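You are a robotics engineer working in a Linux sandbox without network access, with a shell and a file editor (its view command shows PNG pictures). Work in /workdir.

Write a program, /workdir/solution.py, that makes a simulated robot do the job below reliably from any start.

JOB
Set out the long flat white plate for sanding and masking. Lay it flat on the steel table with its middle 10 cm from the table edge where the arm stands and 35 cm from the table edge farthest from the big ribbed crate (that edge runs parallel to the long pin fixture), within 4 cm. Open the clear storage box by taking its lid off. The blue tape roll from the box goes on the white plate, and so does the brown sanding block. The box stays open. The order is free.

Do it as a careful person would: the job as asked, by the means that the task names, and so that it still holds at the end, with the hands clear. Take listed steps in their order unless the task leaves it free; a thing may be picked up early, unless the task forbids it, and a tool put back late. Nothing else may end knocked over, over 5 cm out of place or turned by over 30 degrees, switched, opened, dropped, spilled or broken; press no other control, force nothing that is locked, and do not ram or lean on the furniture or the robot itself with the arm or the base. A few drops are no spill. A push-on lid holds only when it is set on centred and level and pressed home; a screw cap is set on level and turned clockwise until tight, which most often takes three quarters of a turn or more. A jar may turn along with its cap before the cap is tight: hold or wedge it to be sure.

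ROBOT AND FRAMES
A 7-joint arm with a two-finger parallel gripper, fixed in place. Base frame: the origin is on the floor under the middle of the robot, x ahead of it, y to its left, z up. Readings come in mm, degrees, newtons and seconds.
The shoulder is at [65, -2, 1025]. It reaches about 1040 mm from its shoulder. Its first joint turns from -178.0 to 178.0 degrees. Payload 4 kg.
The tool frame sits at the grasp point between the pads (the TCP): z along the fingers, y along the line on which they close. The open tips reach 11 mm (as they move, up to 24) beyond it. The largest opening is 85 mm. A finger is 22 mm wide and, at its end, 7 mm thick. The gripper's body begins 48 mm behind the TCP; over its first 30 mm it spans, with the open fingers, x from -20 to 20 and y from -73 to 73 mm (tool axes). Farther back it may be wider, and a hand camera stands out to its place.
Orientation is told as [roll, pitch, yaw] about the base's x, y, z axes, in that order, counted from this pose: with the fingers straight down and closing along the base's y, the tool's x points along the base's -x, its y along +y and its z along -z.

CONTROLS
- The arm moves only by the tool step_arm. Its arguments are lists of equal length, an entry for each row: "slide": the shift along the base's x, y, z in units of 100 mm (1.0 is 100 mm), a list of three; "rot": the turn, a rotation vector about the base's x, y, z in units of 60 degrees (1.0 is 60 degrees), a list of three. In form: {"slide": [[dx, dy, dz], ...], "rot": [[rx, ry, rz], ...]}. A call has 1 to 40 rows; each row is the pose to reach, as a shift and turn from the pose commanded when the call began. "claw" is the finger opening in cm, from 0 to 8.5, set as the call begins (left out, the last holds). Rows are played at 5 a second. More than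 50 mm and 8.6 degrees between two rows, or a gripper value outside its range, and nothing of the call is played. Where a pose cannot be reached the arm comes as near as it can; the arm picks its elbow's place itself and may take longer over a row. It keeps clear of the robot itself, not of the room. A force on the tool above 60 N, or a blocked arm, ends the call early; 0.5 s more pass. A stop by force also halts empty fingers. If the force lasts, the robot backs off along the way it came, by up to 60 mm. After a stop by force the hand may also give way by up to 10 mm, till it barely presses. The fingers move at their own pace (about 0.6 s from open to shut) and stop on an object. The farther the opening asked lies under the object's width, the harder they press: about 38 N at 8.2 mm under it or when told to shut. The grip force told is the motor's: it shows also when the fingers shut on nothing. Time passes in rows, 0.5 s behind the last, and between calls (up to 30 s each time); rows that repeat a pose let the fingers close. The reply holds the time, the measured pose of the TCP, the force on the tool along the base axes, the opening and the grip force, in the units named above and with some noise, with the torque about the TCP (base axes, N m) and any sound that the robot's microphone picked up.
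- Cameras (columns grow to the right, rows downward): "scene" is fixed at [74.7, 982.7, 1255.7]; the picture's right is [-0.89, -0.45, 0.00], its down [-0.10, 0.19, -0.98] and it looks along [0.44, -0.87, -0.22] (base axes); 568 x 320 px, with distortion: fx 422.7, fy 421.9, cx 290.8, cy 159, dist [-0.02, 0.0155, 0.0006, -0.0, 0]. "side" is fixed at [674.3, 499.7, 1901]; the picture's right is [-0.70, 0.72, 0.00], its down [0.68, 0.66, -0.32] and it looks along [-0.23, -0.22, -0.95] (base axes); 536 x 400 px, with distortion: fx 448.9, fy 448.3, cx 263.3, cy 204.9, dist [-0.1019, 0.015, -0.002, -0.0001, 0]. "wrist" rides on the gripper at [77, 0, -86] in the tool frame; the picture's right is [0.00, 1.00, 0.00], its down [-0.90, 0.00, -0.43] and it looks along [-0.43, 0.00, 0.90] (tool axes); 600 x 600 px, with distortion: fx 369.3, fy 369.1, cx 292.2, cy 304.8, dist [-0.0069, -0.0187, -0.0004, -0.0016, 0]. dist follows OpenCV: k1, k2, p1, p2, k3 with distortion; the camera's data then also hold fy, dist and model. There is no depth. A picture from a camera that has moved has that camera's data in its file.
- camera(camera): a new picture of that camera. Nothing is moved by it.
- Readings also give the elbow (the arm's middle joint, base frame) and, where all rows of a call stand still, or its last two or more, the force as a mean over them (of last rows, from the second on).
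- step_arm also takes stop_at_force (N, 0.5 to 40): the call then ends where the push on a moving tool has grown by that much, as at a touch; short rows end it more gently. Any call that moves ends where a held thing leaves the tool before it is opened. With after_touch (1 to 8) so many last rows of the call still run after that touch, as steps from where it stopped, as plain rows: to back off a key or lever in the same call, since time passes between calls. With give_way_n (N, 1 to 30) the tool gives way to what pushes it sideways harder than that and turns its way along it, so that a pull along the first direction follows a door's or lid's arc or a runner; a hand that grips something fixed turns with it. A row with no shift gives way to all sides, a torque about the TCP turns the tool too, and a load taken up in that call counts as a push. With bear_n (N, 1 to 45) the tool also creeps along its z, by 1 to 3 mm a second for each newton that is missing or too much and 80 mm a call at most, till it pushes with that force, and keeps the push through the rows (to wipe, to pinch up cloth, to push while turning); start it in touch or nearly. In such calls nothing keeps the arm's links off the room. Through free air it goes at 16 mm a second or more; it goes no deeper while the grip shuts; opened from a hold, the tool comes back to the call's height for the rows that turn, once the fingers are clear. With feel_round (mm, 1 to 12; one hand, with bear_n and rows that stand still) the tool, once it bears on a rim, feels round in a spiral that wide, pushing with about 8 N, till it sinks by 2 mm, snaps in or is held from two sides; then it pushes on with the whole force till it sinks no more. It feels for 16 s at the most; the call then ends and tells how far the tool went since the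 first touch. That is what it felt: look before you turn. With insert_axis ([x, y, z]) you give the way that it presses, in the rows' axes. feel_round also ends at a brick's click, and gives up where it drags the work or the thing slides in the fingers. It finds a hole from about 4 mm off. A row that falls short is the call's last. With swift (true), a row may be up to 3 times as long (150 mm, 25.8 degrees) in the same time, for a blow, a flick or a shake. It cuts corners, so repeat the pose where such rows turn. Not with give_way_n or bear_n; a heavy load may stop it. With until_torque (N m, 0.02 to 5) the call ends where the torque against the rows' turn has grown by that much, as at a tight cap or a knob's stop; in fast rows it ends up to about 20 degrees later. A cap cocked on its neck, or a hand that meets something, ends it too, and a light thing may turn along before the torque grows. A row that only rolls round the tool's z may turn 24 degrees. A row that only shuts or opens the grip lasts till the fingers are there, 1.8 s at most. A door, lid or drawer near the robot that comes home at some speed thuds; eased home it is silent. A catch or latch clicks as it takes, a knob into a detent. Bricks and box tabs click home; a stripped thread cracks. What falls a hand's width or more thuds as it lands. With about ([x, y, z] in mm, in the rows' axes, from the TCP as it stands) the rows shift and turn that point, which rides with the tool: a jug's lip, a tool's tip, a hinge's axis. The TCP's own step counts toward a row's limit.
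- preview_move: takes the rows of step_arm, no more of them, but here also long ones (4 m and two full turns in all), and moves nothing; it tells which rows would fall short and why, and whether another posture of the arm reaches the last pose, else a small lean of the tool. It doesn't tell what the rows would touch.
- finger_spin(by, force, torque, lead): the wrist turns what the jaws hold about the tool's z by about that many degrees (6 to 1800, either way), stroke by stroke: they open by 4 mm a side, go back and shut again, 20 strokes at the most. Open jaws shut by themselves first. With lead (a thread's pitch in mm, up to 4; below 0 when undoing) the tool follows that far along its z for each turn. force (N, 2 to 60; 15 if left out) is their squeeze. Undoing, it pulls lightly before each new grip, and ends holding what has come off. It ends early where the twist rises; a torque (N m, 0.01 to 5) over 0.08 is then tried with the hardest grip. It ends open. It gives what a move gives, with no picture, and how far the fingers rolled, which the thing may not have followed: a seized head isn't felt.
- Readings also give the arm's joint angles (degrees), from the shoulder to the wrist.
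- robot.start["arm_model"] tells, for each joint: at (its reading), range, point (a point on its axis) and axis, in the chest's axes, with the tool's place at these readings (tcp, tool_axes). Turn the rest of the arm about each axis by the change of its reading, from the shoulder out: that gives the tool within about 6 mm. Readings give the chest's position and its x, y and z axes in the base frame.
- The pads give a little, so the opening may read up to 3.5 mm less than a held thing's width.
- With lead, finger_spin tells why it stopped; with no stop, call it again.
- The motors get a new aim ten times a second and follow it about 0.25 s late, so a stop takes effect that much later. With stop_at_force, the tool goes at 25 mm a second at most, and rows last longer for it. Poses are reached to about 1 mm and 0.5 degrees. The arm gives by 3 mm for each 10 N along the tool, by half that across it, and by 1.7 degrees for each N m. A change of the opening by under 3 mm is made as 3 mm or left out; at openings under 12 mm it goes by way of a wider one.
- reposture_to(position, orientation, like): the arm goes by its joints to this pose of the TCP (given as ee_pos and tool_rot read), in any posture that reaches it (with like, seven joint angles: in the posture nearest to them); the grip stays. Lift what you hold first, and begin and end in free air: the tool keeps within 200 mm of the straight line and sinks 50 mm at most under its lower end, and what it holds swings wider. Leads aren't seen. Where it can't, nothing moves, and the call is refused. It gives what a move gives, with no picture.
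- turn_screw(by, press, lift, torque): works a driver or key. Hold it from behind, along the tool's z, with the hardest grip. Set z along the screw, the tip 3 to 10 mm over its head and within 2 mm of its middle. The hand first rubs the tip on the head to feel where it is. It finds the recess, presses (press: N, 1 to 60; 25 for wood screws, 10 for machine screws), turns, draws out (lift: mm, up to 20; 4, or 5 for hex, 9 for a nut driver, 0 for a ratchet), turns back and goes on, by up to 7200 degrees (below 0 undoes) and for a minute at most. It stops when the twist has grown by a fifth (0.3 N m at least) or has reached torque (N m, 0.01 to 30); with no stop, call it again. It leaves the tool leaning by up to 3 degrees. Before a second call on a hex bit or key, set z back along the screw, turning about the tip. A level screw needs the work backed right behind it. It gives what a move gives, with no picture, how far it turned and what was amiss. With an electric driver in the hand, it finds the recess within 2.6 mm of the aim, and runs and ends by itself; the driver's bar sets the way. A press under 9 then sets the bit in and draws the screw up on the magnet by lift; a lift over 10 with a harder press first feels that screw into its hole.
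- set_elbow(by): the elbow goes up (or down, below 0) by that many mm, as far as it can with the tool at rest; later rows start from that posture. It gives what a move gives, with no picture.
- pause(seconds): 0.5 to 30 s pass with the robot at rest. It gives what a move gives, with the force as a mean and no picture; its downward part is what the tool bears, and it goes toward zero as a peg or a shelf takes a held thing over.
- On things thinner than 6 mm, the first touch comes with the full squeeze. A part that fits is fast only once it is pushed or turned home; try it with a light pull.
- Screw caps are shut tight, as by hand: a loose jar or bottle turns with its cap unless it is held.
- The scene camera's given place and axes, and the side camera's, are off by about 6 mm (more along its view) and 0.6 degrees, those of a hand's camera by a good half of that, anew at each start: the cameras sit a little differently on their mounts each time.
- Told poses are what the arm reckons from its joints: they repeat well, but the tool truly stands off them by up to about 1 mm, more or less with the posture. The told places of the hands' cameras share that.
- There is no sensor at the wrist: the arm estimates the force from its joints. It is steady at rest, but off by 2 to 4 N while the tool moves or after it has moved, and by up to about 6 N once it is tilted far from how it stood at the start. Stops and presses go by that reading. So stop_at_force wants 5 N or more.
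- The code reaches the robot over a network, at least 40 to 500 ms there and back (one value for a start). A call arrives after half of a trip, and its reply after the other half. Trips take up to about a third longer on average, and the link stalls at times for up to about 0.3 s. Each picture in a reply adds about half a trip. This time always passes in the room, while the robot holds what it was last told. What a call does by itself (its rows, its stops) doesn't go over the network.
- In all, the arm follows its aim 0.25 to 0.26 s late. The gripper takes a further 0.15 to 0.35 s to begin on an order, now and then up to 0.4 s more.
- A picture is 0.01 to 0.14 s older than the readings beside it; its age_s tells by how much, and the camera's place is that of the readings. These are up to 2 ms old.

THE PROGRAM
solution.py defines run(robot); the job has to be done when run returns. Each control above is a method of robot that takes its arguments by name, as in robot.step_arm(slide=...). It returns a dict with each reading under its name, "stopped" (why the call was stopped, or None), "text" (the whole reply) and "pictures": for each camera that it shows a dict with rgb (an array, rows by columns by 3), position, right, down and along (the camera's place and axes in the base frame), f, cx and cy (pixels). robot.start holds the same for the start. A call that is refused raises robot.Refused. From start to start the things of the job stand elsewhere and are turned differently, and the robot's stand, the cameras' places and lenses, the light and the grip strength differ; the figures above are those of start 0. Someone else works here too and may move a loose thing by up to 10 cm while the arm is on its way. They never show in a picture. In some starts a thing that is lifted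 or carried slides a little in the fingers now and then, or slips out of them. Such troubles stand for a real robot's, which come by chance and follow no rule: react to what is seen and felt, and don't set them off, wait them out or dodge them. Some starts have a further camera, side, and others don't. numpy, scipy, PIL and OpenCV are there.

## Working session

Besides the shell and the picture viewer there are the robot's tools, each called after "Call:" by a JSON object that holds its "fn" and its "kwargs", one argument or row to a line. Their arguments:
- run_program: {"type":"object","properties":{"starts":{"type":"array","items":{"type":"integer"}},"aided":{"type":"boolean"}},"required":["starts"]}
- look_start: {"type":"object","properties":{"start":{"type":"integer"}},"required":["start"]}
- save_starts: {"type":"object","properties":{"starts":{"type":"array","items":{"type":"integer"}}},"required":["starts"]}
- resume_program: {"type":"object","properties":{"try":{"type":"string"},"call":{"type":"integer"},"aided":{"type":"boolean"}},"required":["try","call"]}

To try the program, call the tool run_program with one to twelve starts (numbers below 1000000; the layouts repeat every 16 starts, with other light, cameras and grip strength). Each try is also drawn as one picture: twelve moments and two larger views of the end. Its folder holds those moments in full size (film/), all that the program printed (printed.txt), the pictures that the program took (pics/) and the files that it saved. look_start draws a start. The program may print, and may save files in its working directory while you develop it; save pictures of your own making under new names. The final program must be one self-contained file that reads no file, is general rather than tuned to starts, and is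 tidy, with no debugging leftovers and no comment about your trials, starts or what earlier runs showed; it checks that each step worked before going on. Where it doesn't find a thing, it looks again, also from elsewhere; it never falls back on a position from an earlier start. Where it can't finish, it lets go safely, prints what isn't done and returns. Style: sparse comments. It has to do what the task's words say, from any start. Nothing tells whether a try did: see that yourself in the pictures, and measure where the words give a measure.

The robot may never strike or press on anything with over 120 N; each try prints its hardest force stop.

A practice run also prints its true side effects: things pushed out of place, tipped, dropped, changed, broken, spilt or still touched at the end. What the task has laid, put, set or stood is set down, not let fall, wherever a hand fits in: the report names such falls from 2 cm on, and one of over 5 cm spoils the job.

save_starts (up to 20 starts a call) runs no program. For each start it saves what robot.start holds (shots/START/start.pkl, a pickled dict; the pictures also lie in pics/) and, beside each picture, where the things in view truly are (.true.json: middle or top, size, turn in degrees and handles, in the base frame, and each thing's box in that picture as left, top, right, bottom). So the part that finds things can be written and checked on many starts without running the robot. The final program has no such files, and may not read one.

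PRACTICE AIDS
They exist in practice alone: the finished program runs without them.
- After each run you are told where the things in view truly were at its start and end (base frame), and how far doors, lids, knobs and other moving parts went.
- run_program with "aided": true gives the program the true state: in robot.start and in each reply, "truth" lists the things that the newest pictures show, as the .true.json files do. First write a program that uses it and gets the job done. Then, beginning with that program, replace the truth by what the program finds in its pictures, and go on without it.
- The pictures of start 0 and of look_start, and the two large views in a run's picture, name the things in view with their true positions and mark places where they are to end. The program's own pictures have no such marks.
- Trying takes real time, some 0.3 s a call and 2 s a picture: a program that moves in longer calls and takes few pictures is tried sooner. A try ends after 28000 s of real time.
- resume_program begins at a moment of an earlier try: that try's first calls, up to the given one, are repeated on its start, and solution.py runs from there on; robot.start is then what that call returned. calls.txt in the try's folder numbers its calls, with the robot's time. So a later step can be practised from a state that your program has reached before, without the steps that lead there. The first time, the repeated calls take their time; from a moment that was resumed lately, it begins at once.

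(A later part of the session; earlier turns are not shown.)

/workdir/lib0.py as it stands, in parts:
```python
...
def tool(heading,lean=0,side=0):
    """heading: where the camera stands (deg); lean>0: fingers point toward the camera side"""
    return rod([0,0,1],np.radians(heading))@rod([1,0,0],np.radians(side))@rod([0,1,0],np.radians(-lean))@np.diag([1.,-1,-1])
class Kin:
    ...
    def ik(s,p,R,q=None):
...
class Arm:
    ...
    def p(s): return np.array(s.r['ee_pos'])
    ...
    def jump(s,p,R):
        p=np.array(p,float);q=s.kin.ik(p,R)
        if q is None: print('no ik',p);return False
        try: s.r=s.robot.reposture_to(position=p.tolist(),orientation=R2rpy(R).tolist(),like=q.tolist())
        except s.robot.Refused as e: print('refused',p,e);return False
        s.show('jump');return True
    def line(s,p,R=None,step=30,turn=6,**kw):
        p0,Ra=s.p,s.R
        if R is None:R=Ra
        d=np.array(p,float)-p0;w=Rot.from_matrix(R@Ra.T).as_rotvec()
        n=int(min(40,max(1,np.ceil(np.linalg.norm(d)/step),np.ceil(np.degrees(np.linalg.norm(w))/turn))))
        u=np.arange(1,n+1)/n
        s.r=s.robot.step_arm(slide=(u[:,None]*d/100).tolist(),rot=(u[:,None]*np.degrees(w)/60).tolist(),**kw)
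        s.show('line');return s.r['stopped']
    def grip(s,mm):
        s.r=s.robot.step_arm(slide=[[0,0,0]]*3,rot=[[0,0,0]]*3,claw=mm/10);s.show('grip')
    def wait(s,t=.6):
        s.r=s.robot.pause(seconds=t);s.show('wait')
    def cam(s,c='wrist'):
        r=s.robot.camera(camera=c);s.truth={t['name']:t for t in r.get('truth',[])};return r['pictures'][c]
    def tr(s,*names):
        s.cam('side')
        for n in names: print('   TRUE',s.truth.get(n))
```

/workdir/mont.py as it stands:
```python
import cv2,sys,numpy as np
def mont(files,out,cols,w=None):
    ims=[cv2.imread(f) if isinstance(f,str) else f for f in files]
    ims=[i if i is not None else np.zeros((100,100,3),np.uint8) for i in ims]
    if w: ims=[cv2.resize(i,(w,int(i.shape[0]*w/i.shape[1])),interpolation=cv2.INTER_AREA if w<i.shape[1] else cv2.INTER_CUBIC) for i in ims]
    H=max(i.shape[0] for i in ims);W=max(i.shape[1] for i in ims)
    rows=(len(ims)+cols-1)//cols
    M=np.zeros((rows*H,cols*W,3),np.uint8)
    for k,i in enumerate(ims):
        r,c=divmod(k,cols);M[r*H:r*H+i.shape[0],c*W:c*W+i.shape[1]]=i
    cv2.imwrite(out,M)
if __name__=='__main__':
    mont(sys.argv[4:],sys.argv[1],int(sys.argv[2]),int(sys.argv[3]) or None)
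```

```bash
cd /workdir; cut -c1-260 runs/004_start0/printed.txt | head -48; python3 mont.py v/a.png 4 480 $(ls runs/004_start0/pics/*wrist.png | tail -n +2)
```

```text
jump t 6.6 [449.5, 330.0, 1300.4] [-0.1, 25.0, -145.1] F [1.4, 0.2, 0.1] None T [-0.24, 0.19, -0.03] w 85.0 0.1 q [43.4, 14.2, 2.6, 47.7, 1.9, 93.3, -5.6] None []
no ik [ 450.  600. 1250.]
jump t 9.5 [549.2, 99.5, 1299.8] [-0.1, 24.9, -169.9] F [1.2, -1.4, 0.3] None T [-0.03, 0.17, -0.07] w 85.0 0.1 q [12.2, 12.3, 0.7, 50.3, 0.4, 92.5, -1.3] None []
jump t 11.4 [699.5, 250.1, 1299.6] [0.1, 39.8, -160.0] F [1.7, -2.6, 0.1] None T [0.19, 0.15, 0.1] w 85.0 0.1 q [21.3, 30.3, -1.7, 31.4, 2.5, 78.5, -2.1] None []
no ik [ 620.  206. 1150.]
line t 14.4 [620.1, 205.5, 1070.7] [0.0, 40.1, -160.1] F [1.8, -1.1, 0.4] None T [0.06, 0.08, -0.04] w 85.0 0.0 q [17.7, 15.1, -3.1, 98.2, 2.5, 26.7, -2.3] None []
wait t 15.9 [620.3, 205.8, 1070.8] [0.0, 39.9, -160.1] F [2.1, -1.0, 0.2] [2.06, -1.04, 0.29] T [0.05, 0.09, -0.04] w 85.0 0.1 q [17.7, 15.1, -3.1, 98.0, 2.5, 27.0, -2.3] None []
line t 18.0 [620.5, 206.3, 1050.6] [-0.1, 40.3, -160.1] F [0.8, -1.7, 0.6] None T [0.05, 0.1, 0.0] w 85.0 0.2 q [17.9, 16.2, -2.9, 100.7, 2.7, 22.8, -2.6] stopped in row 7: the force on the tool changed by as much as was asked; the commanded pose now lies on t
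wait t 19.5 [620.5, 206.3, 1050.6] [-0.1, 40.3, -160.1] F [0.9, -1.6, 0.2] [0.8, -1.57, 0.28] T [0.06, 0.08, 0.02] w 85.0 0.3 q [17.9, 16.2, -2.9, 100.7, 2.7, 22.8, -2.6] None []
line t 20.3 [620.2, 206.1, 1052.9] [0.0, 40.3, -160.1] F [0.6, -1.3, -0.3] None T [0.05, 0.04, -0.12] w 85.0 0.0 q [17.8, 16.1, -2.9, 100.5, 2.7, 23.2, -2.6] None []
grip t 22.5 [620.2, 206.1, 1053.9] [0.3, 39.9, -160.2] F [-0.2, -2.4, -0.1] [0.09, -1.92, 0.1] T [-0.02, 0.15, -0.16] w 81.9 36.7 q [18.7, 16.1, -2.2, 99.9, 3.5, 24.2, -3.6] None []
line t 24.0 [620.6, 206.2, 1102.1] [0.2, 40.1, -159.9] F [1.1, -2.1, 0.2] None T [0.02, 0.13, 0.14] w 2.3 3.3 q [17.6, 13.6, -3.3, 94.0, 2.4, 32.2, -2.1] stopped in row 2: the held thing left the tool; the commanded pose is now the measured one [('stopped in r
wait t 25.3 [620.6, 206.2, 1101.9] [0.2, 40.1, -159.9] F [0.8, -1.5, 0.0] [0.7, -1.77, -0.18] T [-0.02, 0.09, 0.1] w 0.0 27.0 q [17.6, 13.6, -3.3, 94.0, 2.3, 32.3, -2.1] None []
   TRUE {'name': 'flat white plate', 'centre': [625.0, 199.0, 1038.0], 'size': [460.0, 76.0, 6.0], 'yaw': -176.0, 'tilt': 0, 'foot_top_z': [1035.0, 1041.0]}
line t 29.6 [402.8, 543.7, 1080.3] [0.5, 0.7, -91.1] F [1.7, 0.3, 0.8] None T [-0.1, 0.11, -0.09] w 0.0 27.1 q [57.5, 59.9, -15.8, 1.5, 15.6, 117.8, 31.0] None [('out of reach, approached as far as the arm can', 'row 14 (row 14: joint 4, 6 at its end (1 is at 
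wait t 30.9 [402.9, 543.6, 1079.9] [0.5, 0.7, -91.1] F [1.7, 0.5, 0.7] [1.72, 0.44, 0.68] T [-0.12, 0.11, -0.08] w 0.0 26.9 q [57.5, 59.9, -15.7, 1.6, 15.6, 117.8, 31.0] None []
   TRUE {'name': 'flat white plate', 'centre': [625.0, 199.0, 1038.0], 'size': [460.0, 76.0, 6.0], 'yaw': -176.0, 'tilt': 0, 'foot_top_z': [1035.0, 1041.0]}
line t 33.5 [340.0, 560.2, 940.4] [0.1, 0.0, -90.3] F [0.1, 0.3, 1.8] None T [-0.05, -0.02, 0.07] w 0.0 27.6 q [56.7, 50.0, -17.5, 50.4, 13.6, 81.2, 19.5] None []
wait t 34.7 [339.9, 560.1, 940.2] [0.0, 0.0, -90.2] F [-0.2, 0.1, 1.1] [-0.14, 0.25, 0.96] T [-0.02, -0.04, 0.07] w 0.0 26.6 q [56.6, 50.0, -17.6, 50.5, 13.5, 81.0, 19.5] None []
line t 37.0 [339.9, 560.2, 924.0] [0.0, 0.0, -90.2] F [1.3, -1.1, 0.0] None T [0.09, 0.14, 0.01] w 0.0 27.0 q [56.5, 50.6, -17.5, 52.4, 13.7, 78.7, 19.2] stopped in row 7: the force on the tool changed by as much as was asked; the commanded pose now lies on th
wait t 38.2 [339.7, 560.4, 924.0] [0.0, 0.0, -90.2] F [1.2, -0.5, -0.5] [1.45, -0.58, -0.4] T [0.09, 0.15, 0.0] w 0.0 27.4 q [56.5, 50.5, -17.5, 52.4, 13.7, 78.7, 19.2] None []
   TRUE {'name': 'flat white plate', 'centre': [625.0, 199.0, 1038.0], 'size': [460.0, 76.0, 6.0], 'yaw': -176.0, 'tilt': 0, 'foot_top_z': [1035.0, 1041.0]}
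grip t 40.5 [340.0, 559.7, 923.8] [0.0, 0.1, -90.2] F [1.4, -0.5, -0.9] [1.48, -0.26, -0.76] T [0.05, 0.16, -0.04] w 85.0 0.1 q [56.4, 50.4, -17.5, 52.6, 13.7, 78.5, 19.2] None []
line t 42.1 [339.4, 559.2, 1073.9] [0.0, 0.2, -90.2] F [1.2, 0.7, -0.1] None T [-0.14, 0.14, -0.09] w 85.0 0.1 q [60.1, 50.9, -16.6, 23.1, 13.4, 106.6, 22.9] None []
   TRUE {'name': 'flat white plate', 'centre': [625.0, 199.0, 1038.0], 'size': [460.0, 76.0, 6.0], 'yaw': -176.0, 'tilt': 0, 'foot_top_z': [1035.0, 1041.0]}
line t 46.0 [560.8, 211.6, 1121.0] [0.0, 0.1, -83.8] F [1.3, 0.7, -0.3] None T [-0.15, 0.14, -0.04] w 85.0 0.1 q [15.2, 35.1, -18.7, 45.4, 10.7, 100.7, 67.6] None []
grip t 48.2 [560.6, 211.7, 1120.3] [0.0, 0.0, -83.8] F [1.8, 0.5, -0.3] [1.91, 0.56, -0.42] T [-0.09, 0.22, -0.07] w 0.0 28.7 q [15.3, 35.1, -18.6, 45.5, 10.8, 100.7, 67.5] None []
line t 49.5 [621.6, 208.8, 1069.3] [-0.2, 0.0, -83.8] F [1.4, 1.1, -1.0] None T [-0.27, 0.03, 0.0] w 0.0 28.8 q [14.9, 44.6, -17.3, 37.1, 12.2, 99.6, 70.8] None []
line t 51.0 [622.2, 209.3, 1065.3] [0.0, 0.0, -83.8] F [0.9, 0.5, -0.4] None T [-0.2, -0.01, 0.01] w 0.0 28.0 q [14.8, 44.4, -17.4, 38.2, 12.2, 98.6, 70.7] stopped in row 4: the force on the tool changed by as much as was asked; the commanded pose now lies on 
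wait t 52.3 [622.1, 209.4, 1065.3] [0.0, 0.0, -83.8] F [1.0, 0.8, -0.8] [0.93, 0.6, -0.67] T [-0.21, 0.0, 0.02] w 0.0 28.4 q [14.8, 44.4, -17.4, 38.2, 12.2, 98.6, 70.7] None []
PROBE -20
line t 53.1 [622.4, 208.1, 1069.8] [0.0, 0.0, -83.8] F [0.7, 0.1, -0.7] None T [-0.12, -0.06, -0.05] w 0.0 28.8 q [14.9, 44.5, -17.3, 37.1, 12.2, 99.5, 70.9] None []
line t 54.1 [572.4, 204.1, 1070.7] [0.2, -0.1, -83.8] F [1.1, 0.1, 0.1] None T [0.01, -0.06, -0.18] w 0.0 28.8 q [13.2, 35.5, -18.6, 54.0, 10.8, 91.8, 68.0] None []
line t 55.7 [572.3, 204.2, 1065.3] [0.0, 0.0, -83.8] F [0.0, 0.8, 0.9] None T [-0.19, -0.15, -0.01] w 0.0 28.7 q [13.1, 35.7, -18.6, 54.6, 10.8, 91.1, 68.0] stopped in row 4: the force on the tool changed by as much as was asked; the commanded pose now lies on
wait t 56.9 [572.4, 204.3, 1065.4] [0.0, 0.0, -83.8] F [0.2, 1.2, 0.5] [0.14, 0.99, 0.58] T [-0.21, -0.14, -0.03] w 0.0 28.5 q [13.2, 35.7, -18.6, 54.6, 10.8, 91.1, 68.0] None []
PROBE -70
line t 57.8 [572.2, 203.1, 1070.0] [0.0, 0.0, -83.8] F [0.8, 0.0, -0.6] None T [-0.05, -0.02, -0.09] w 0.0 29.4 q [13.1, 35.6, -18.6, 54.0, 10.8, 91.8, 68.1] None []
line t 58.6 [558.0, 202.5, 1070.0] [0.1, -0.1, -83.8] F [0.4, 0.8, -0.6] None T [-0.12, 0.02, -0.05] w 0.0 29.2 q [12.8, 33.4, -19.0, 57.9, 10.4, 90.1, 67.4] None []
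line t 60.1 [557.3, 202.3, 1065.3] [0.0, 0.0, -83.8] F [2.2, 0.7, -0.3] None T [-0.1, 0.35, -0.01] w 0.0 28.9 q [12.7, 33.4, -19.0, 58.7, 10.3, 89.4, 67.3] stopped in row 4: the force on the tool changed by as much as was asked; the commanded pose now lies on 
wait t 61.4 [557.4, 202.5, 1065.3] [0.0, -0.1, -83.8] F [2.4, 0.9, -0.7] [2.31, 0.84, -0.64] T [-0.1, 0.34, -0.03] w 0.0 28.7 q [12.8, 33.4, -19.0, 58.7, 10.4, 89.4, 67.3] None []
PROBE -85
line t 62.2 [558.1, 201.6, 1070.3] [0.0, 0.0, -83.8] F [1.2, 0.8, -1.0] None T [-0.13, 0.19, 0.03] w 0.0 28.8 q [12.7, 33.4, -19.0, 57.9, 10.3, 90.2, 67.5] None []
line t 63.0 [550.4, 201.6, 1069.3] [0.0, -0.1, -83.8] F [0.3, 1.1, -1.0] None T [-0.17, 0.02, 0.12] w 0.0 28.6 q [12.7, 32.3, -19.1, 59.8, 10.2, 89.3, 67.1] None []
line t 64.5 [549.8, 201.2, 1065.2] [0.0, -0.1, -83.8] F [1.2, 0.1, 0.4] None T [-0.21, 0.1, 0.18] w 0.0 28.6 q [12.5, 32.3, -19.1, 60.7, 10.1, 88.6, 67.1] stopped in row 4: the force on the tool changed by as much as was asked; the commanded pose now lies on t
wait t 65.8 [549.9, 201.4, 1065.2] [0.0, -0.1, -83.8] F [1.5, 0.2, -0.1] [1.48, 0.26, 0.02] T [-0.18, 0.12, 0.18] w 0.0 28.8 q [12.5, 32.2, -19.1, 60.7, 10.1, 88.6, 67.0] None []
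PROBE -92
line t 66.6 [550.9, 202.1, 1070.0] [0.0, 0.0, -83.8] F [0.9, 1.1, -1.1] None T [-0.32, 0.02, 0.06] w 0.0 29.1 q [12.7, 32.3, -19.1, 59.7, 10.1, 89.4, 67.1] None []
line t 67.5 [542.5, 199.4, 1070.1] [0.0, -0.1, -83.8] F [0.4, 0.8, 0.0] None T [-0.08, 0.02, 0.03] w 0.0 29.1 q [12.3, 31.0, -19.3, 61.9, 9.9, 88.6, 66.9] None []
```

View /workdir/v/a.png

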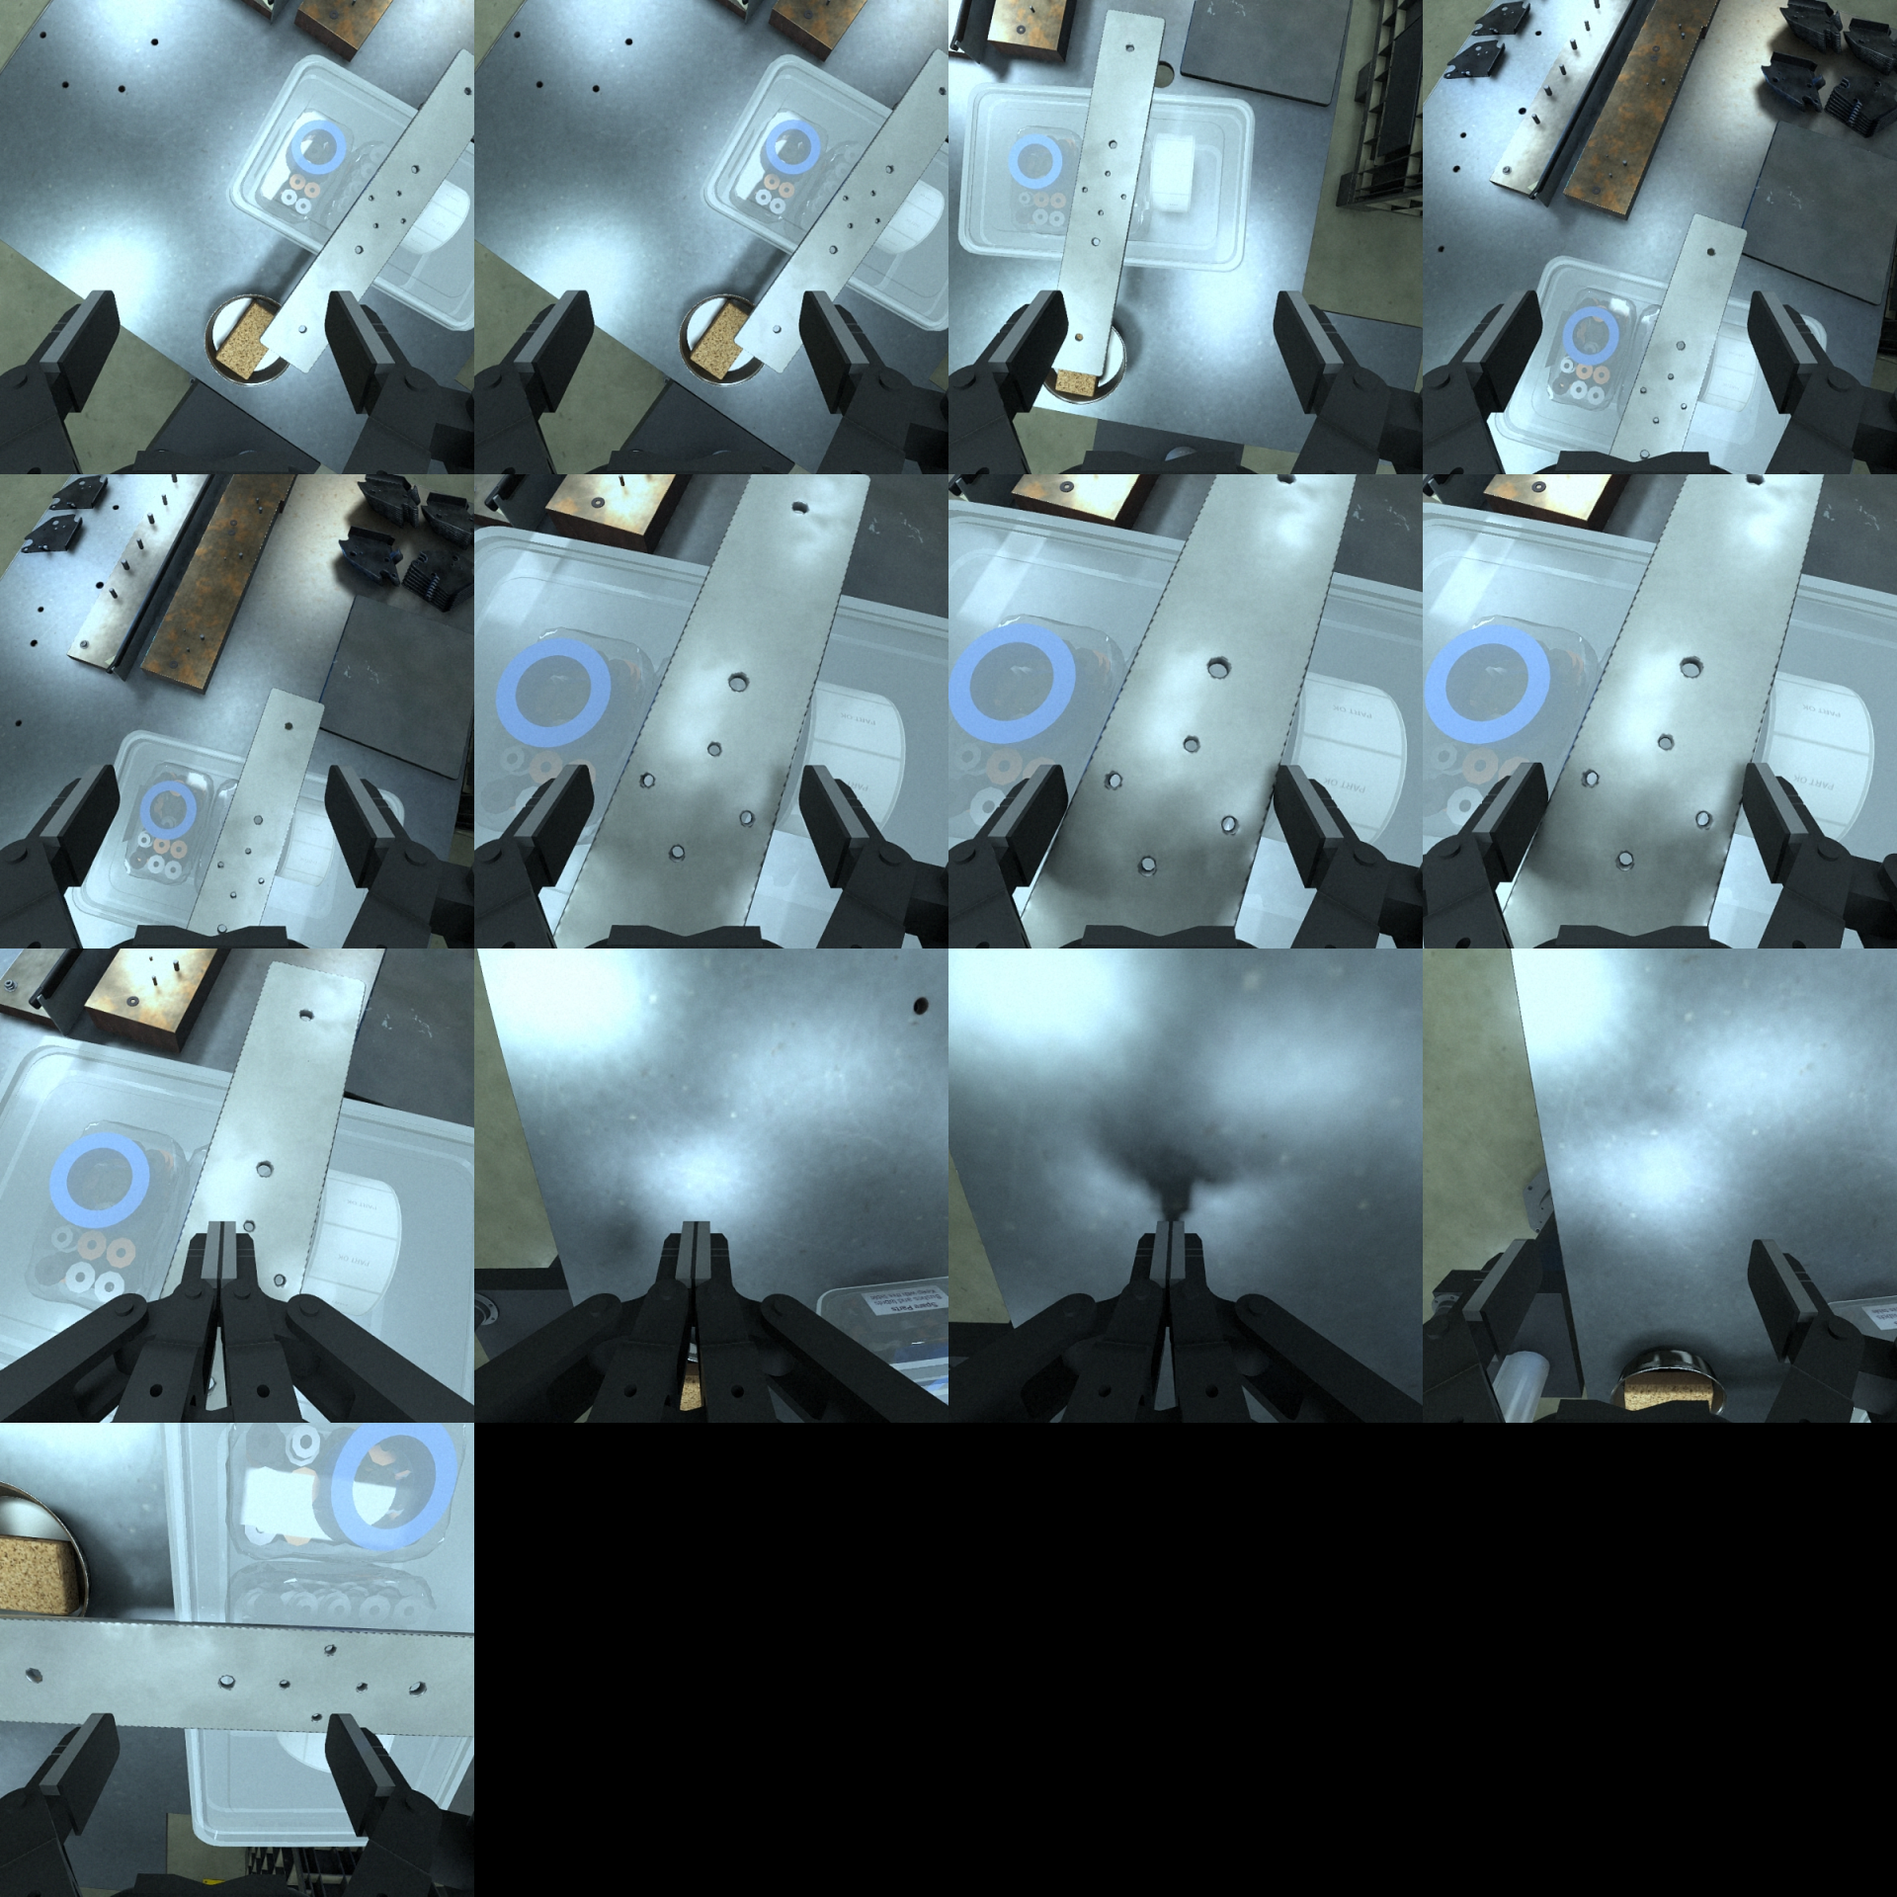

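```bash
cd /workdir; cat > reach.py <<'E'
from lib0 import *
k=Kin(pickle.load(open('shots/0/start.pkl','rb')))
print('max radial (from joint 1) by z and lean')
for z in (915,950,1000,1050,1100,1150,1200,1250,1300,1350,1400,1450):
    row=[]
    for lean in (0,5,10,15,20,25,30,40,50):
        ok=[r for r in range(200,1000,10) if k.ik(np.array([60+r,0,z]),tool(0,lean)) is not None]
        row.append(f'{min(ok)}-{max(ok)}' if ok else '   -   ')
    print(z,*row)
E
time python3 reach.py
cat > exp.py <<'E'
def run(robot):
    a=Arm(robot)
    assert a.jump((620,206,1110),tool(0,0));a.cam()
    a.line((620,206,1065));a.cam()
    a.wait()
    a.line((620,206,1020),step=5,stop_at_force=6);a.cam();a.wait()
    a.line(a.p+(0,0,3));a.grip(0);a.cam()
    a.line(a.p+(0,0,30));a.wait();a.cam();a.tr('flat white plate')
    a.line((400,500,1070),tool(60,0));a.wait();a.cam();a.tr('flat white plate')
    a.line((340,560,940),tool(90,0));a.wait();a.cam()
    a.line((340,560,900),step=5,stop_at_force=6);a.wait();a.tr('flat white plate')
    a.grip(85);a.line(a.p+(0,0,150));a.cam();a.tr('flat white plate')
    c=np.array([642,211.]);u=np.array([np.cos(np.radians(6)),np.sin(np.radians(6))])
    a.line((560,211,1120),tool(96,0));a.cam();a.grip(0)
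    for d in (-20,-60,-70,-80,-86,-90,-94,-100,-108,-112,-116,-120,-124):
        xy=c+u*d
        a.line((*xy,1070));a.line((*xy,1025),step=3,stop_at_force=5);print('PROBE',d,a.p,a.p[2]-24.2);a.line((*xy,1070))
    a.tr('storage box lid','clear storage box')
E
cat lib0.py exp.py > solution.py
```

```text
max radial (from joint 1) by z and lean
915 200-700 200-730 220-760 250-790 290-810 320-840 360-870 420-920 480-960
950 200-690 200-720 200-750 200-780 240-800 280-830 320-860 400-910 460-960
1000 200-670 200-700 200-730 200-760 200-790 200-810 230-840 340-900 430-950
1050 200-650 200-680 200-710 200-730 200-760 200-790 200-820 200-880 360-930
1100 200-620 200-650 200-680 200-710 200-740 200-770 200-800 200-860 200-910
1150 200-570 200-610 200-640 200-680 200-710 200-740 200-770 200-830 200-890
1200 200-510 200-560 200-600 200-640 200-670 200-700 200-740 200-800 200-860
1250 200-410 200-480 200-540 200-590 200-620 200-660 200-690 200-770 200-830
1300    -       -    200-440 200-510 200-570 200-610 200-640 200-720 200-790
1350    -       -       -       -    200-470 200-540 200-580 200-670 200-750
1400    -       -       -       -       -    270-400 200-500 200-600 200-690
1450    -       -       -       -       -       -       -    200-510 200-620
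real	3m11.150s
user	3m11.175s
sys	0m0.136s
```

Call:
{"fn": "run_program", "kwargs": {
  "starts": [0],
  "aided": true
}}

```text
start 0: the program ran to its end; ended at 95 s after 72 calls; force stops 0; side effects: none; picture: runs/005_start0/film.png
truly, at the start (base frame, mm): flat white plate middle [620.0, 206.0, 1038.0], turned 180.0 degrees; bare table strip top [370.0, 245.0, 900.0], turned 180.0 degrees; clear storage box middle [642.0, 211.0, 963.0], turned -174.0 degrees; tape roll middle [651.0, 319.0, 990.0], turned 180.0 degrees; sanding block middle [360.0, 226.0, 933.0], turned 180.0 degrees; steel parts dish middle [360.0, 226.0, 921.0], turned 180.0 degrees
truly, at the end (base frame, mm): flat white plate middle [340.0, 560.0, 903.0], turned -90.0 degrees; bare table strip top [370.0, 245.0, 900.0], turned 180.0 degrees; clear storage box middle [642.0, 211.0, 963.0], turned -174.0 degrees; tape roll middle [651.0, 319.0, 990.0], turned 180.0 degrees; sanding block middle [360.0, 226.0, 933.0], turned 180.0 degrees; storage box lid middle [642.0, 211.0, 1026.0], turned -174.0 degrees; sealed pack of bushes middle [642.0, 211.0, 947.0], turned -174.0 degrees; label roll middle [676.0, 130.0, 961.0], turned -174.0 degrees; sealed pack of bushes middle [631.0, 318.0, 941.0], turned -174.0 degrees; steel parts dish middle [360.0, 226.0, 921.0], turned 180.0 degrees
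ow 6: the force on the tool changed by as much as was asked; the commanded pose now lies on the row's line, as far along as the tool got [('stopped in row 6', "the force on the tool changed by as much as was asked; the commanded pose now lies on the row's line, as far along as the tool got")]
PROBE -116 [ 525.9  198.8 1057.6] 1033.3999999999999
line t 85.9 [526.8, 198.8, 1070.4] [0.0, 0.0, -84.0] F [1.3, 1.1, -0.3] None T [-0.25, 0.14, -0.11] w 0.0 28.2 q [13.1, 28.6, -17.6, 65.5, 8.4, 87.1, 66.8] None []
line t 86.7 [523.8, 198.2, 1070.2] [0.0, 0.0, -84.0] F [0.3, 1.4, -0.8] None T [-0.24, 0.01, -0.05] w 0.0 28.2 q [13.1, 28.2, -17.7, 66.2, 8.3, 86.8, 66.7] None []
line t 89.1 [523.3, 198.3, 1053.0] [0.0, 0.0, -84.0] F [1.5, 0.4, -1.0] None T [-0.11, 0.2, 0.01] w 0.0 28.4 q [12.9, 28.4, -17.7, 69.1, 8.4, 83.8, 66.5] stopped in row 9: the force on the tool changed by as much as was asked; the commanded pose now lies on the row's line, as far along as the tool got [('stopped in row 9', "the force on the tool changed by as much as was asked; the commanded pose now lies on the row's line, as far along as the tool got")]
PROBE -120 [ 523.3  198.3 1053. ] 1028.8
line t 90.0 [522.1, 199.2, 1070.3] [0.0, 0.0, -84.0] F [2.7, 1.0, -0.5] None T [-0.29, 0.29, -0.12] w 0.0 28.1 q [13.1, 28.0, -17.8, 66.5, 8.3, 86.7, 66.6] None []
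line t 90.8 [518.8, 197.6, 1069.8] [0.0, 0.0, -84.0] F [1.1, 0.9, -1.5] None T [-0.32, 0.1, -0.08] w 0.0 27.9 q [13.0, 27.5, -17.9, 67.4, 8.2, 86.3, 66.6] None []
line t 93.9 [518.4, 198.1, 1039.8] [0.0, 0.0, -84.0] F [2.0, 0.5, -0.7] None T [-0.19, 0.29, -0.04] w 0.0 28.3 q [12.7, 28.0, -17.9, 72.1, 8.4, 81.1, 66.1] stopped in row 12: the force on the tool changed by as much as was asked; the commanded pose now lies on the row's line, as far along as the tool got [('stopped in row 12', "the force on the tool changed by as much as was asked; the commanded pose now lies on the row's line, as far along as the tool got")]
PROBE -124 [ 518.4  198.1 1039.8] 1015.5999999999999
line t 95.0 [518.7, 197.9, 1069.8] [0.0, 0.0, -84.0] F [0.2, 0.9, -1.3] None T [-0.2, 0.02, -0.14] w 0.0 27.9 q [12.9, 27.5, -18.0, 67.4, 8.2, 86.3, 66.5] None []
   TRUE {'name': 'storage box lid', 'centre': [642.0, 211.0, 1026.0], 'size': [224.0, 378.0, 17.0], 'yaw': -174.0, 'tilt': 0, 'foot_top_z': [1018.0, 1035.0]}
   TRUE {'name': 'clear storage box', 'centre': [642.0, 211.0, 963.0], 'size': [207.0, 353.0, 126.0], 'yaw': -174.0, 'tilt': 0, 'foot_top_z': [900.0, 1026.0]}
```

```bash
cd /workdir; cut -c1-240 runs/005_start0/printed.txt | head -22; grep PROBE runs/005_start0/printed.txt; python3 mont.py v/a.png 4 480 $(ls runs/005_start0/pics/*wrist.png | tail -n +2)
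```

```text
jump t 7.3 [619.5, 206.0, 1110.0] [-0.1, 0.0, 179.8] F [0.3, 2.8, -0.6] None T [-0.41, -0.1, -0.07] w 85.0 0.1 q [20.7, 44.8, 3.0, 27.3, -2.3, 107.9, -19.5] None []
line t 8.8 [620.2, 206.1, 1065.7] [-0.1, 0.0, 179.9] F [1.1, -0.2, -0.6] None T [0.03, 0.09, -0.09] w 85.0 0.1 q [20.9, 42.6, 2.7, 40.0, -2.0, 97.4, -19.3] None []
wait t 10.2 [620.0, 206.1, 1065.2] [-0.1, 0.0, 179.9] F [0.5, -0.1, -1.2] [0.47, -0.28, -1.26] T [-0.01, 0.0, -0.11] w 85.0 0.0 q [20.9, 42.5, 2.7, 40.1, -2.0, 97.3, -19.3] None []
line t 12.3 [620.2, 206.1, 1045.8] [-0.1, 0.0, 179.9] F [1.2, 0.4, -0.3] None T [0.02, 0.18, 0.01] w 85.0 0.4 q [21.0, 42.2, 2.6, 44.3, -1.8, 93.5, -19.3] stopped in row 7: the force on the tool changed by as much as was asked; the commande
wait t 13.8 [620.3, 206.0, 1045.8] [-0.1, 0.0, 179.9] F [1.3, 0.4, -0.6] [1.36, 0.44, -0.5] T [0.02, 0.17, 0.04] w 85.0 0.0 q [21.0, 42.2, 2.6, 44.3, -1.8, 93.5, -19.3] None []
line t 14.6 [620.2, 206.0, 1049.3] [-0.1, 0.0, 179.9] F [1.1, -0.3, 0.2] None T [0.16, 0.1, -0.06] w 85.0 0.1 q [21.0, 42.2, 2.6, 43.7, -1.9, 94.1, -19.3] None []
grip t 16.8 [620.1, 206.0, 1049.8] [-0.1, 0.1, 179.9] F [-0.3, 3.0, 3.4] [0.87, 1.87, 0.78] T [-0.13, 0.31, -0.08] w 76.0 37.9 q [21.0, 42.1, 2.6, 43.7, -1.9, 94.0, -19.2] None []
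line t 18.6 [620.6, 205.6, 1079.6] [-0.2, 0.1, 179.9] F [1.0, 0.0, -6.9] None T [-0.15, 0.15, -0.02] w 76.0 38.0 q [20.8, 42.9, 2.7, 36.7, -2.0, 100.3, -19.3] None []
wait t 19.9 [620.8, 205.9, 1079.7] [-0.2, 0.0, 179.9] F [0.5, 0.5, -7.2] [0.56, 0.37, -7.19] T [-0.25, 0.08, 0.0] w 76.0 38.5 q [20.8, 43.0, 2.7, 36.5, -2.0, 100.4, -19.3] None []
   TRUE {'name': 'flat white plate', 'centre': [621.0, 206.0, 1068.0], 'size': [460.0, 76.0, 6.0], 'yaw': 180.0, 'tilt': 0, 'foot_top_z': [1065.0, 1071.0]}
line t 24.3 [399.4, 499.4, 1070.1] [0.3, -0.1, -120.1] F [1.2, 0.6, -6.5] None T [-0.16, 0.1, 0.1] w 76.0 38.1 q [53.0, 44.8, -9.4, 35.4, 7.1, 100.2, 1.4] None []
wait t 25.6 [399.7, 499.9, 1069.0] [0.3, -0.1, -120.1] F [1.1, -0.3, -6.7] [1.12, -0.09, -6.69] T [-0.06, 0.12, 0.09] w 76.0 37.8 q [53.0, 44.9, -9.4, 35.5, 7.1, 100.0, 1.4] None []
   TRUE {'name': 'flat white plate', 'centre': [400.0, 499.0, 1057.0], 'size': [460.0, 76.0, 6.0], 'yaw': -120.0, 'tilt': 0, 'foot_top_z': [1053.0, 1062.0]}
line t 27.8 [340.2, 560.0, 940.2] [-0.1, 0.1, -89.7] F [1.5, 0.5, -6.6] None T [-0.16, 0.05, -0.03] w 76.0 37.5 q [57.4, 49.7, -15.3, 50.6, 11.6, 80.8, 21.1] None []
wait t 29.1 [340.0, 559.4, 940.4] [-0.3, 0.1, -89.8] F [1.2, 0.2, -7.3] [1.21, 0.09, -7.33] T [-0.1, 0.05, -0.1] w 76.0 37.4 q [57.3, 49.7, -15.3, 50.7, 11.5, 80.9, 21.1] None []
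line t 31.6 [340.5, 559.8, 915.2] [-0.2, 0.2, -89.8] F [0.6, 0.1, -5.6] None T [-0.06, 0.03, 0.01] w 76.0 37.8 q [57.1, 50.6, -15.2, 53.6, 11.7, 77.0, 20.7] stopped in row 8: the force on the tool changed by as much as was asked; the comman
wait t 32.8 [340.6, 560.0, 915.2] [-0.2, 0.3, -89.8] F [1.0, 0.6, -5.6] [0.95, 0.11, -5.98] T [-0.14, 0.04, 0.06] w 76.0 37.9 q [57.1, 50.5, -15.2, 53.7, 11.7, 76.9, 20.7] None []
   TRUE {'name': 'flat white plate', 'centre': [341.0, 559.0, 903.0], 'size': [460.0, 76.0, 6.0], 'yaw': -90.0, 'tilt': 0, 'foot_top_z': [900.0, 907.0]}
grip t 35.1 [340.0, 560.0, 915.2] [-0.2, 0.1, -89.8] F [1.4, -0.2, -0.8] [1.09, 0.31, -1.24] T [0.02, 0.12, 0.1] w 85.0 0.2 q [57.2, 50.6, -15.2, 53.4, 11.7, 77.1, 20.7] None []
line t 37.5 [339.7, 560.6, 1064.1] [-0.2, 0.1, -89.8] F [0.3, -0.2, 0.4] None T [0.06, -0.06, -0.09] w 85.0 0.1 q [60.2, 50.7, -14.6, 25.2, 11.4, 104.7, 23.6] None []
   TRUE {'name': 'flat white plate', 'centre': [340.0, 560.0, 903.0], 'size': [460.0, 76.0, 6.0], 'yaw': -90.0, 'tilt': 0, 'foot_top_z': [900.0, 906.0]}
line t 42.2 [560.0, 212.0, 1121.0] [0.2, 0.1, -84.0] F [1.5, 0.4, 0.0] None T [-0.21, 0.23, 0.0] w 85.0 0.0 q [16.2, 34.5, -16.3, 46.0, 9.3, 100.3, 68.0] None []
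PROBE -20 [ 622.   208.7 1059. ] 1034.8
PROBE -60 [ 581.9  204.2 1058.9] 1034.7
PROBE -70 [ 572.9  203.2 1059.1] 1034.8999999999999
PROBE -80 [ 562.2  202.4 1059.1] 1034.8999999999999
PROBE -86 [ 556.5  201.8 1058.8] 1034.6
PROBE -90 [ 552.6  201.9 1059. ] 1034.8
PROBE -94 [ 547.9  200.7 1059.1] 1034.8999999999999
PROBE -100 [ 542.5  200.9 1059.1] 1034.8999999999999
PROBE -108 [ 534.6  200.5 1058.9] 1034.7
PROBE -112 [ 530.4  199.4 1059. ] 1034.8
PROBE -116 [ 525.9  198.8 1057.6] 1033.3999999999999
PROBE -120 [ 523.3  198.3 1053. ] 1028.8
PROBE -124 [ 518.4  198.1 1039.8] 1015.5999999999999
```

View /workdir/v/a.png

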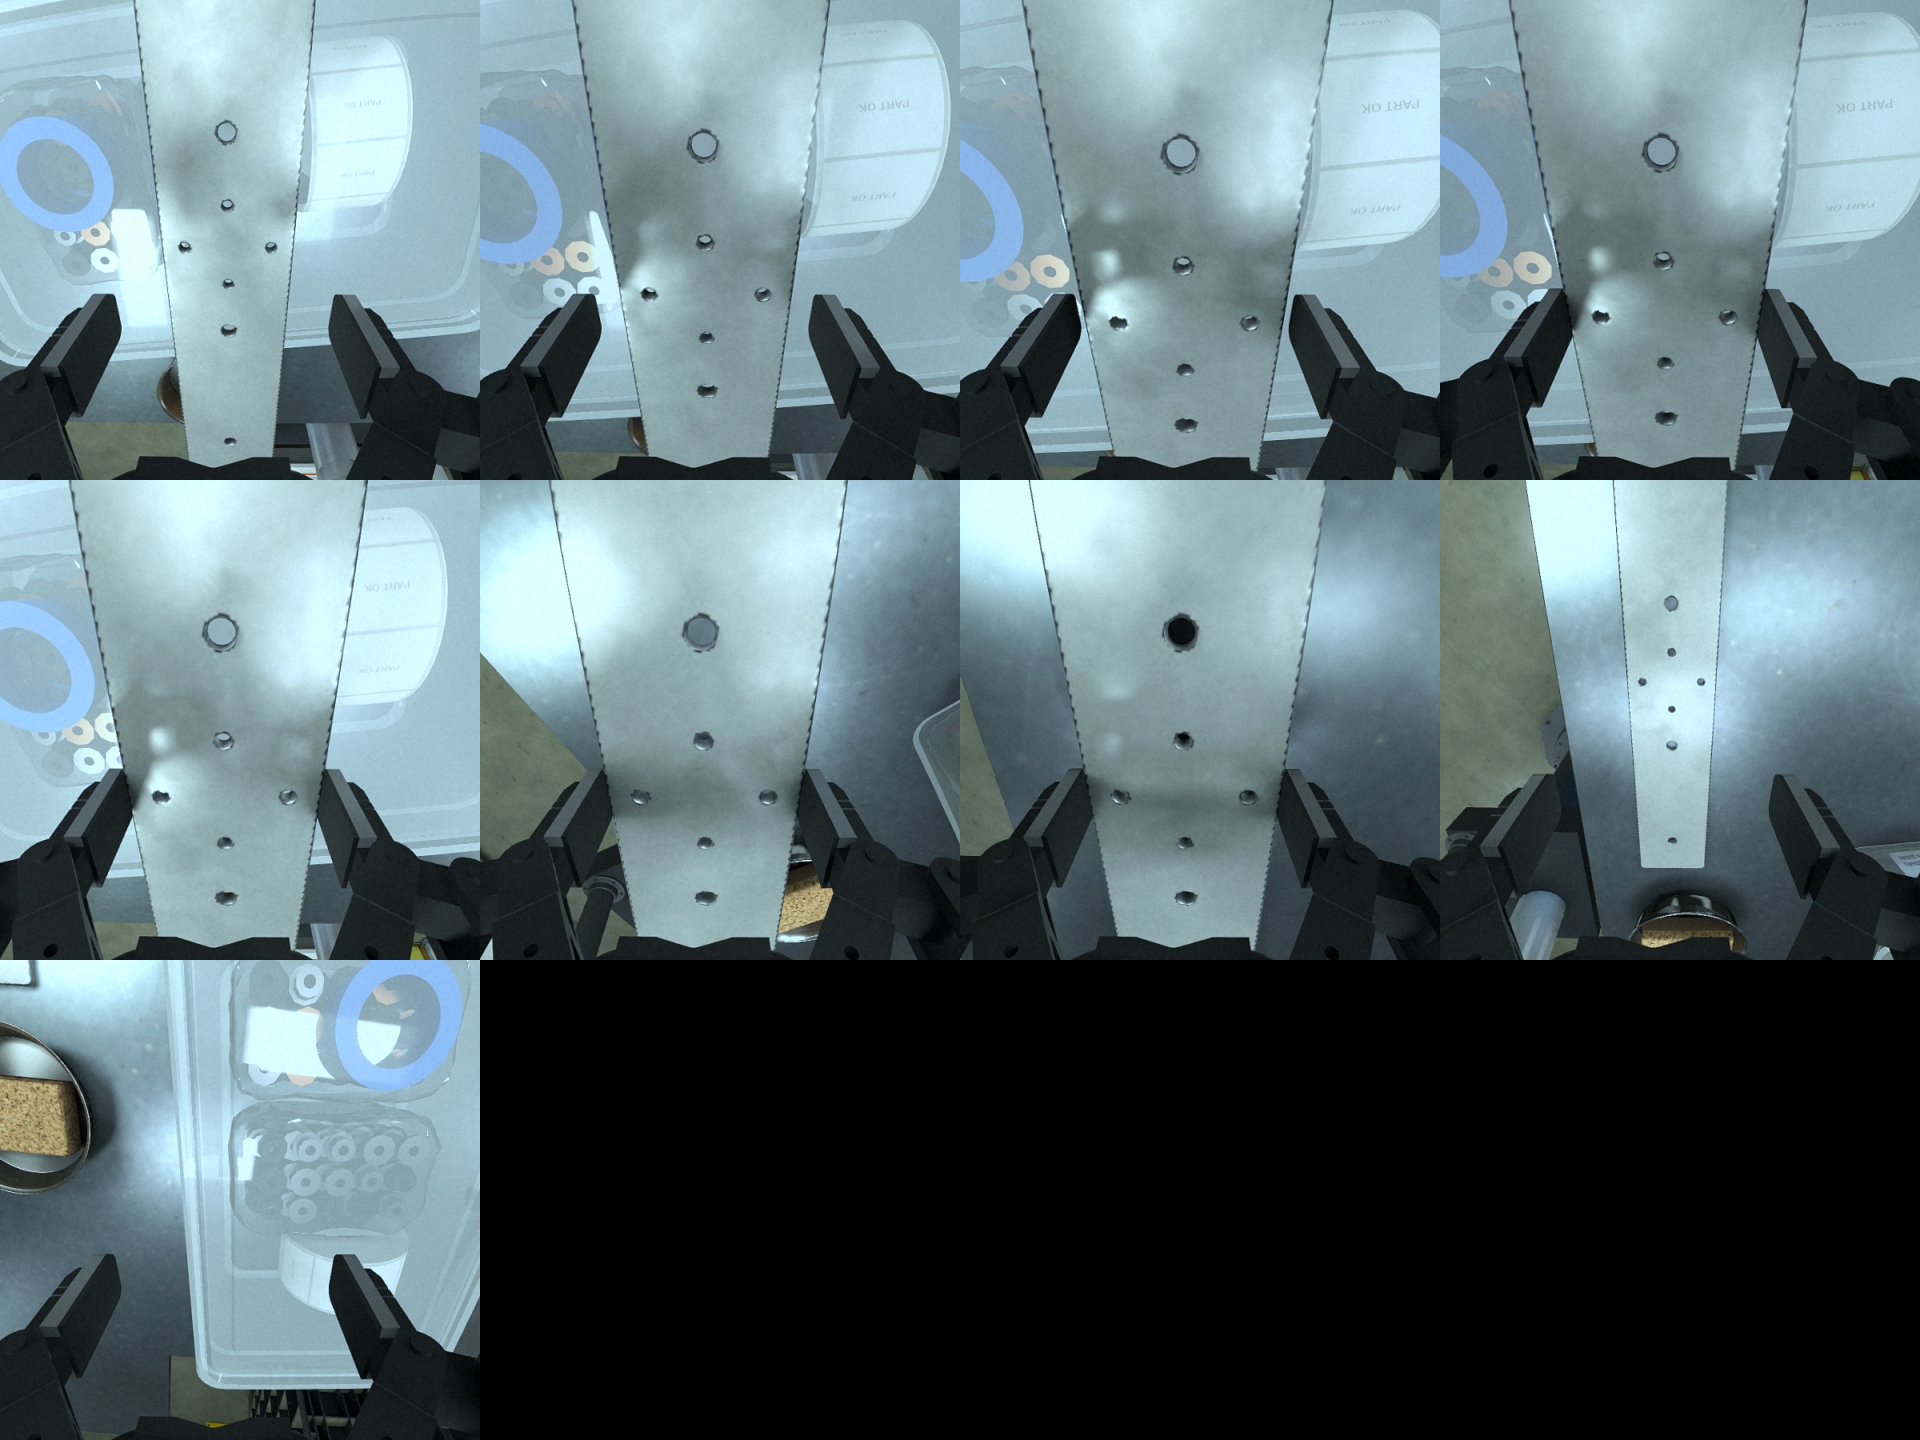

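```bash
cd /workdir; cat runs/005_start0/calls.txt | sed -n 18,32p; cat > exp.py <<'E'
def run(robot):
    a=Arm(robot)
    c=a.cam('scene');d=c['along'];h=np.degrees(np.arctan2(d[1],d[0]))
    p=c['position']+d*620;p[2]=1120
    print(p,h)
    for hh in (h+180,h+90):
        assert a.jump(p,tool(hh,0));a.cam('scene')
        a.grip(30);a.cam('scene');a.cam();a.grip(17);a.cam('scene');a.cam();a.grip(85)
E
cat lib0.py exp.py > solution.py
```

```text
18 25.7 s camera
19 25.9 s camera
20 27.8 s step_arm
21 29.1 s pause
22 29.2 s camera
23 31.6 s step_arm
24 32.8 s pause
25 33.0 s camera
26 35.1 s step_arm
27 37.5 s step_arm
28 37.7 s camera
29 37.9 s camera
30 42.2 s step_arm
31 42.3 s camera
32 44.4 s step_arm
```

Call:
{"fn": "run_program", "kwargs": {
  "starts": [0],
  "aided": true
}}

```text
start 0: the program ran to its end; ended at 23 s after 19 calls; force stops 0; side effects: none; picture: runs/006_start0/film.png
truly, at the start (base frame, mm): flat white plate middle [620.0, 206.0, 1038.0], turned 180.0 degrees; bare table strip top [370.0, 245.0, 900.0], turned 180.0 degrees; clear storage box middle [642.0, 211.0, 963.0], turned -174.0 degrees; tape roll middle [651.0, 319.0, 990.0], turned 180.0 degrees; sanding block middle [360.0, 226.0, 933.0], turned 180.0 degrees; steel parts dish middle [360.0, 226.0, 921.0], turned 180.0 degrees
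truly, at the end (base frame, mm): flat white plate middle [620.0, 206.0, 1038.0], turned 180.0 degrees; bare table strip top [370.0, 245.0, 900.0], turned 180.0 degrees; clear storage box middle [642.0, 211.0, 963.0], turned -174.0 degrees; tape roll middle [651.0, 319.0, 990.0], turned 180.0 degrees; sanding block middle [360.0, 226.0, 933.0], turned 180.0 degrees; steel parts dish middle [360.0, 226.0, 921.0], turned 180.0 degrees; sealed pack of bushes middle [631.0, 318.0, 941.0], turned -174.0 degrees; storage box lid middle [642.0, 211.0, 1026.0], turned -174.0 degrees; sealed pack of bushes middle [642.0, 211.0, 947.0], turned -174.0 degrees
[ 344.772  440.944 1120.   ] -63.503183046221686
jump t 3.6 [344.5, 440.9, 1119.5] [-0.1, 0.2, -63.2] F [0.5, 0.5, -0.8] None T [-0.16, 0.02, -0.03] w 85.0 0.1 q [56.4, 30.4, -1.0, 52.0, 0.2, 97.5, 59.6] None []
grip t 6.0 [344.6, 440.9, 1119.8] [-0.1, 0.2, -63.6] F [1.0, 0.8, -0.6] [1.13, 0.8, -0.7] T [-0.19, 0.1, -0.04] w 30.0 0.1 q [56.4, 30.4, -0.9, 52.0, 0.2, 97.5, 59.3] None []
grip t 8.2 [344.6, 440.9, 1119.8] [-0.1, 0.2, -63.6] F [1.1, 0.9, -0.8] [1.15, 0.74, -0.76] T [-0.2, 0.1, -0.04] w 16.8 0.0 q [56.4, 30.4, -0.9, 52.0, 0.2, 97.5, 59.3] None []
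grip t 10.6 [344.6, 440.9, 1119.8] [-0.1, 0.2, -63.6] F [1.3, 0.7, -0.8] [1.21, 0.69, -0.74] T [-0.19, 0.13, -0.04] w 85.0 0.1 q [56.4, 30.4, -0.9, 52.0, 0.2, 97.5, 59.3] None []
jump t 16.0 [344.1, 441.0, 1119.6] [-0.1, -0.1, -153.5] F [0.2, 0.8, -0.5] None T [-0.1, 0.05, -0.11] w 85.0 0.0 q [57.0, 30.5, 0.2, 51.9, -0.3, 97.7, -30.4] None []
grip t 18.2 [344.2, 440.9, 1119.6] [-0.1, -0.1, -153.5] F [0.3, 0.8, -0.4] [0.25, 0.87, -0.46] T [-0.1, 0.07, -0.13] w 30.0 0.1 q [57.0, 30.5, 0.2, 51.9, -0.3, 97.7, -30.4] None []
grip t 20.3 [344.2, 440.9, 1119.6] [-0.1, -0.1, -153.5] F [0.4, 0.9, -0.4] [0.26, 0.9, -0.44] T [-0.09, 0.09, -0.12] w 16.8 0.1 q [57.0, 30.5, 0.2, 51.9, -0.3, 97.7, -30.4] None []
grip t 22.8 [344.2, 440.9, 1119.6] [-0.1, -0.1, -153.5] F [0.3, 0.9, -0.7] [0.29, 0.9, -0.5] T [-0.1, 0.06, -0.12] w 84.6 0.0 q [57.0, 30.5, 0.2, 51.9, -0.3, 97.7, -30.4] None []
```

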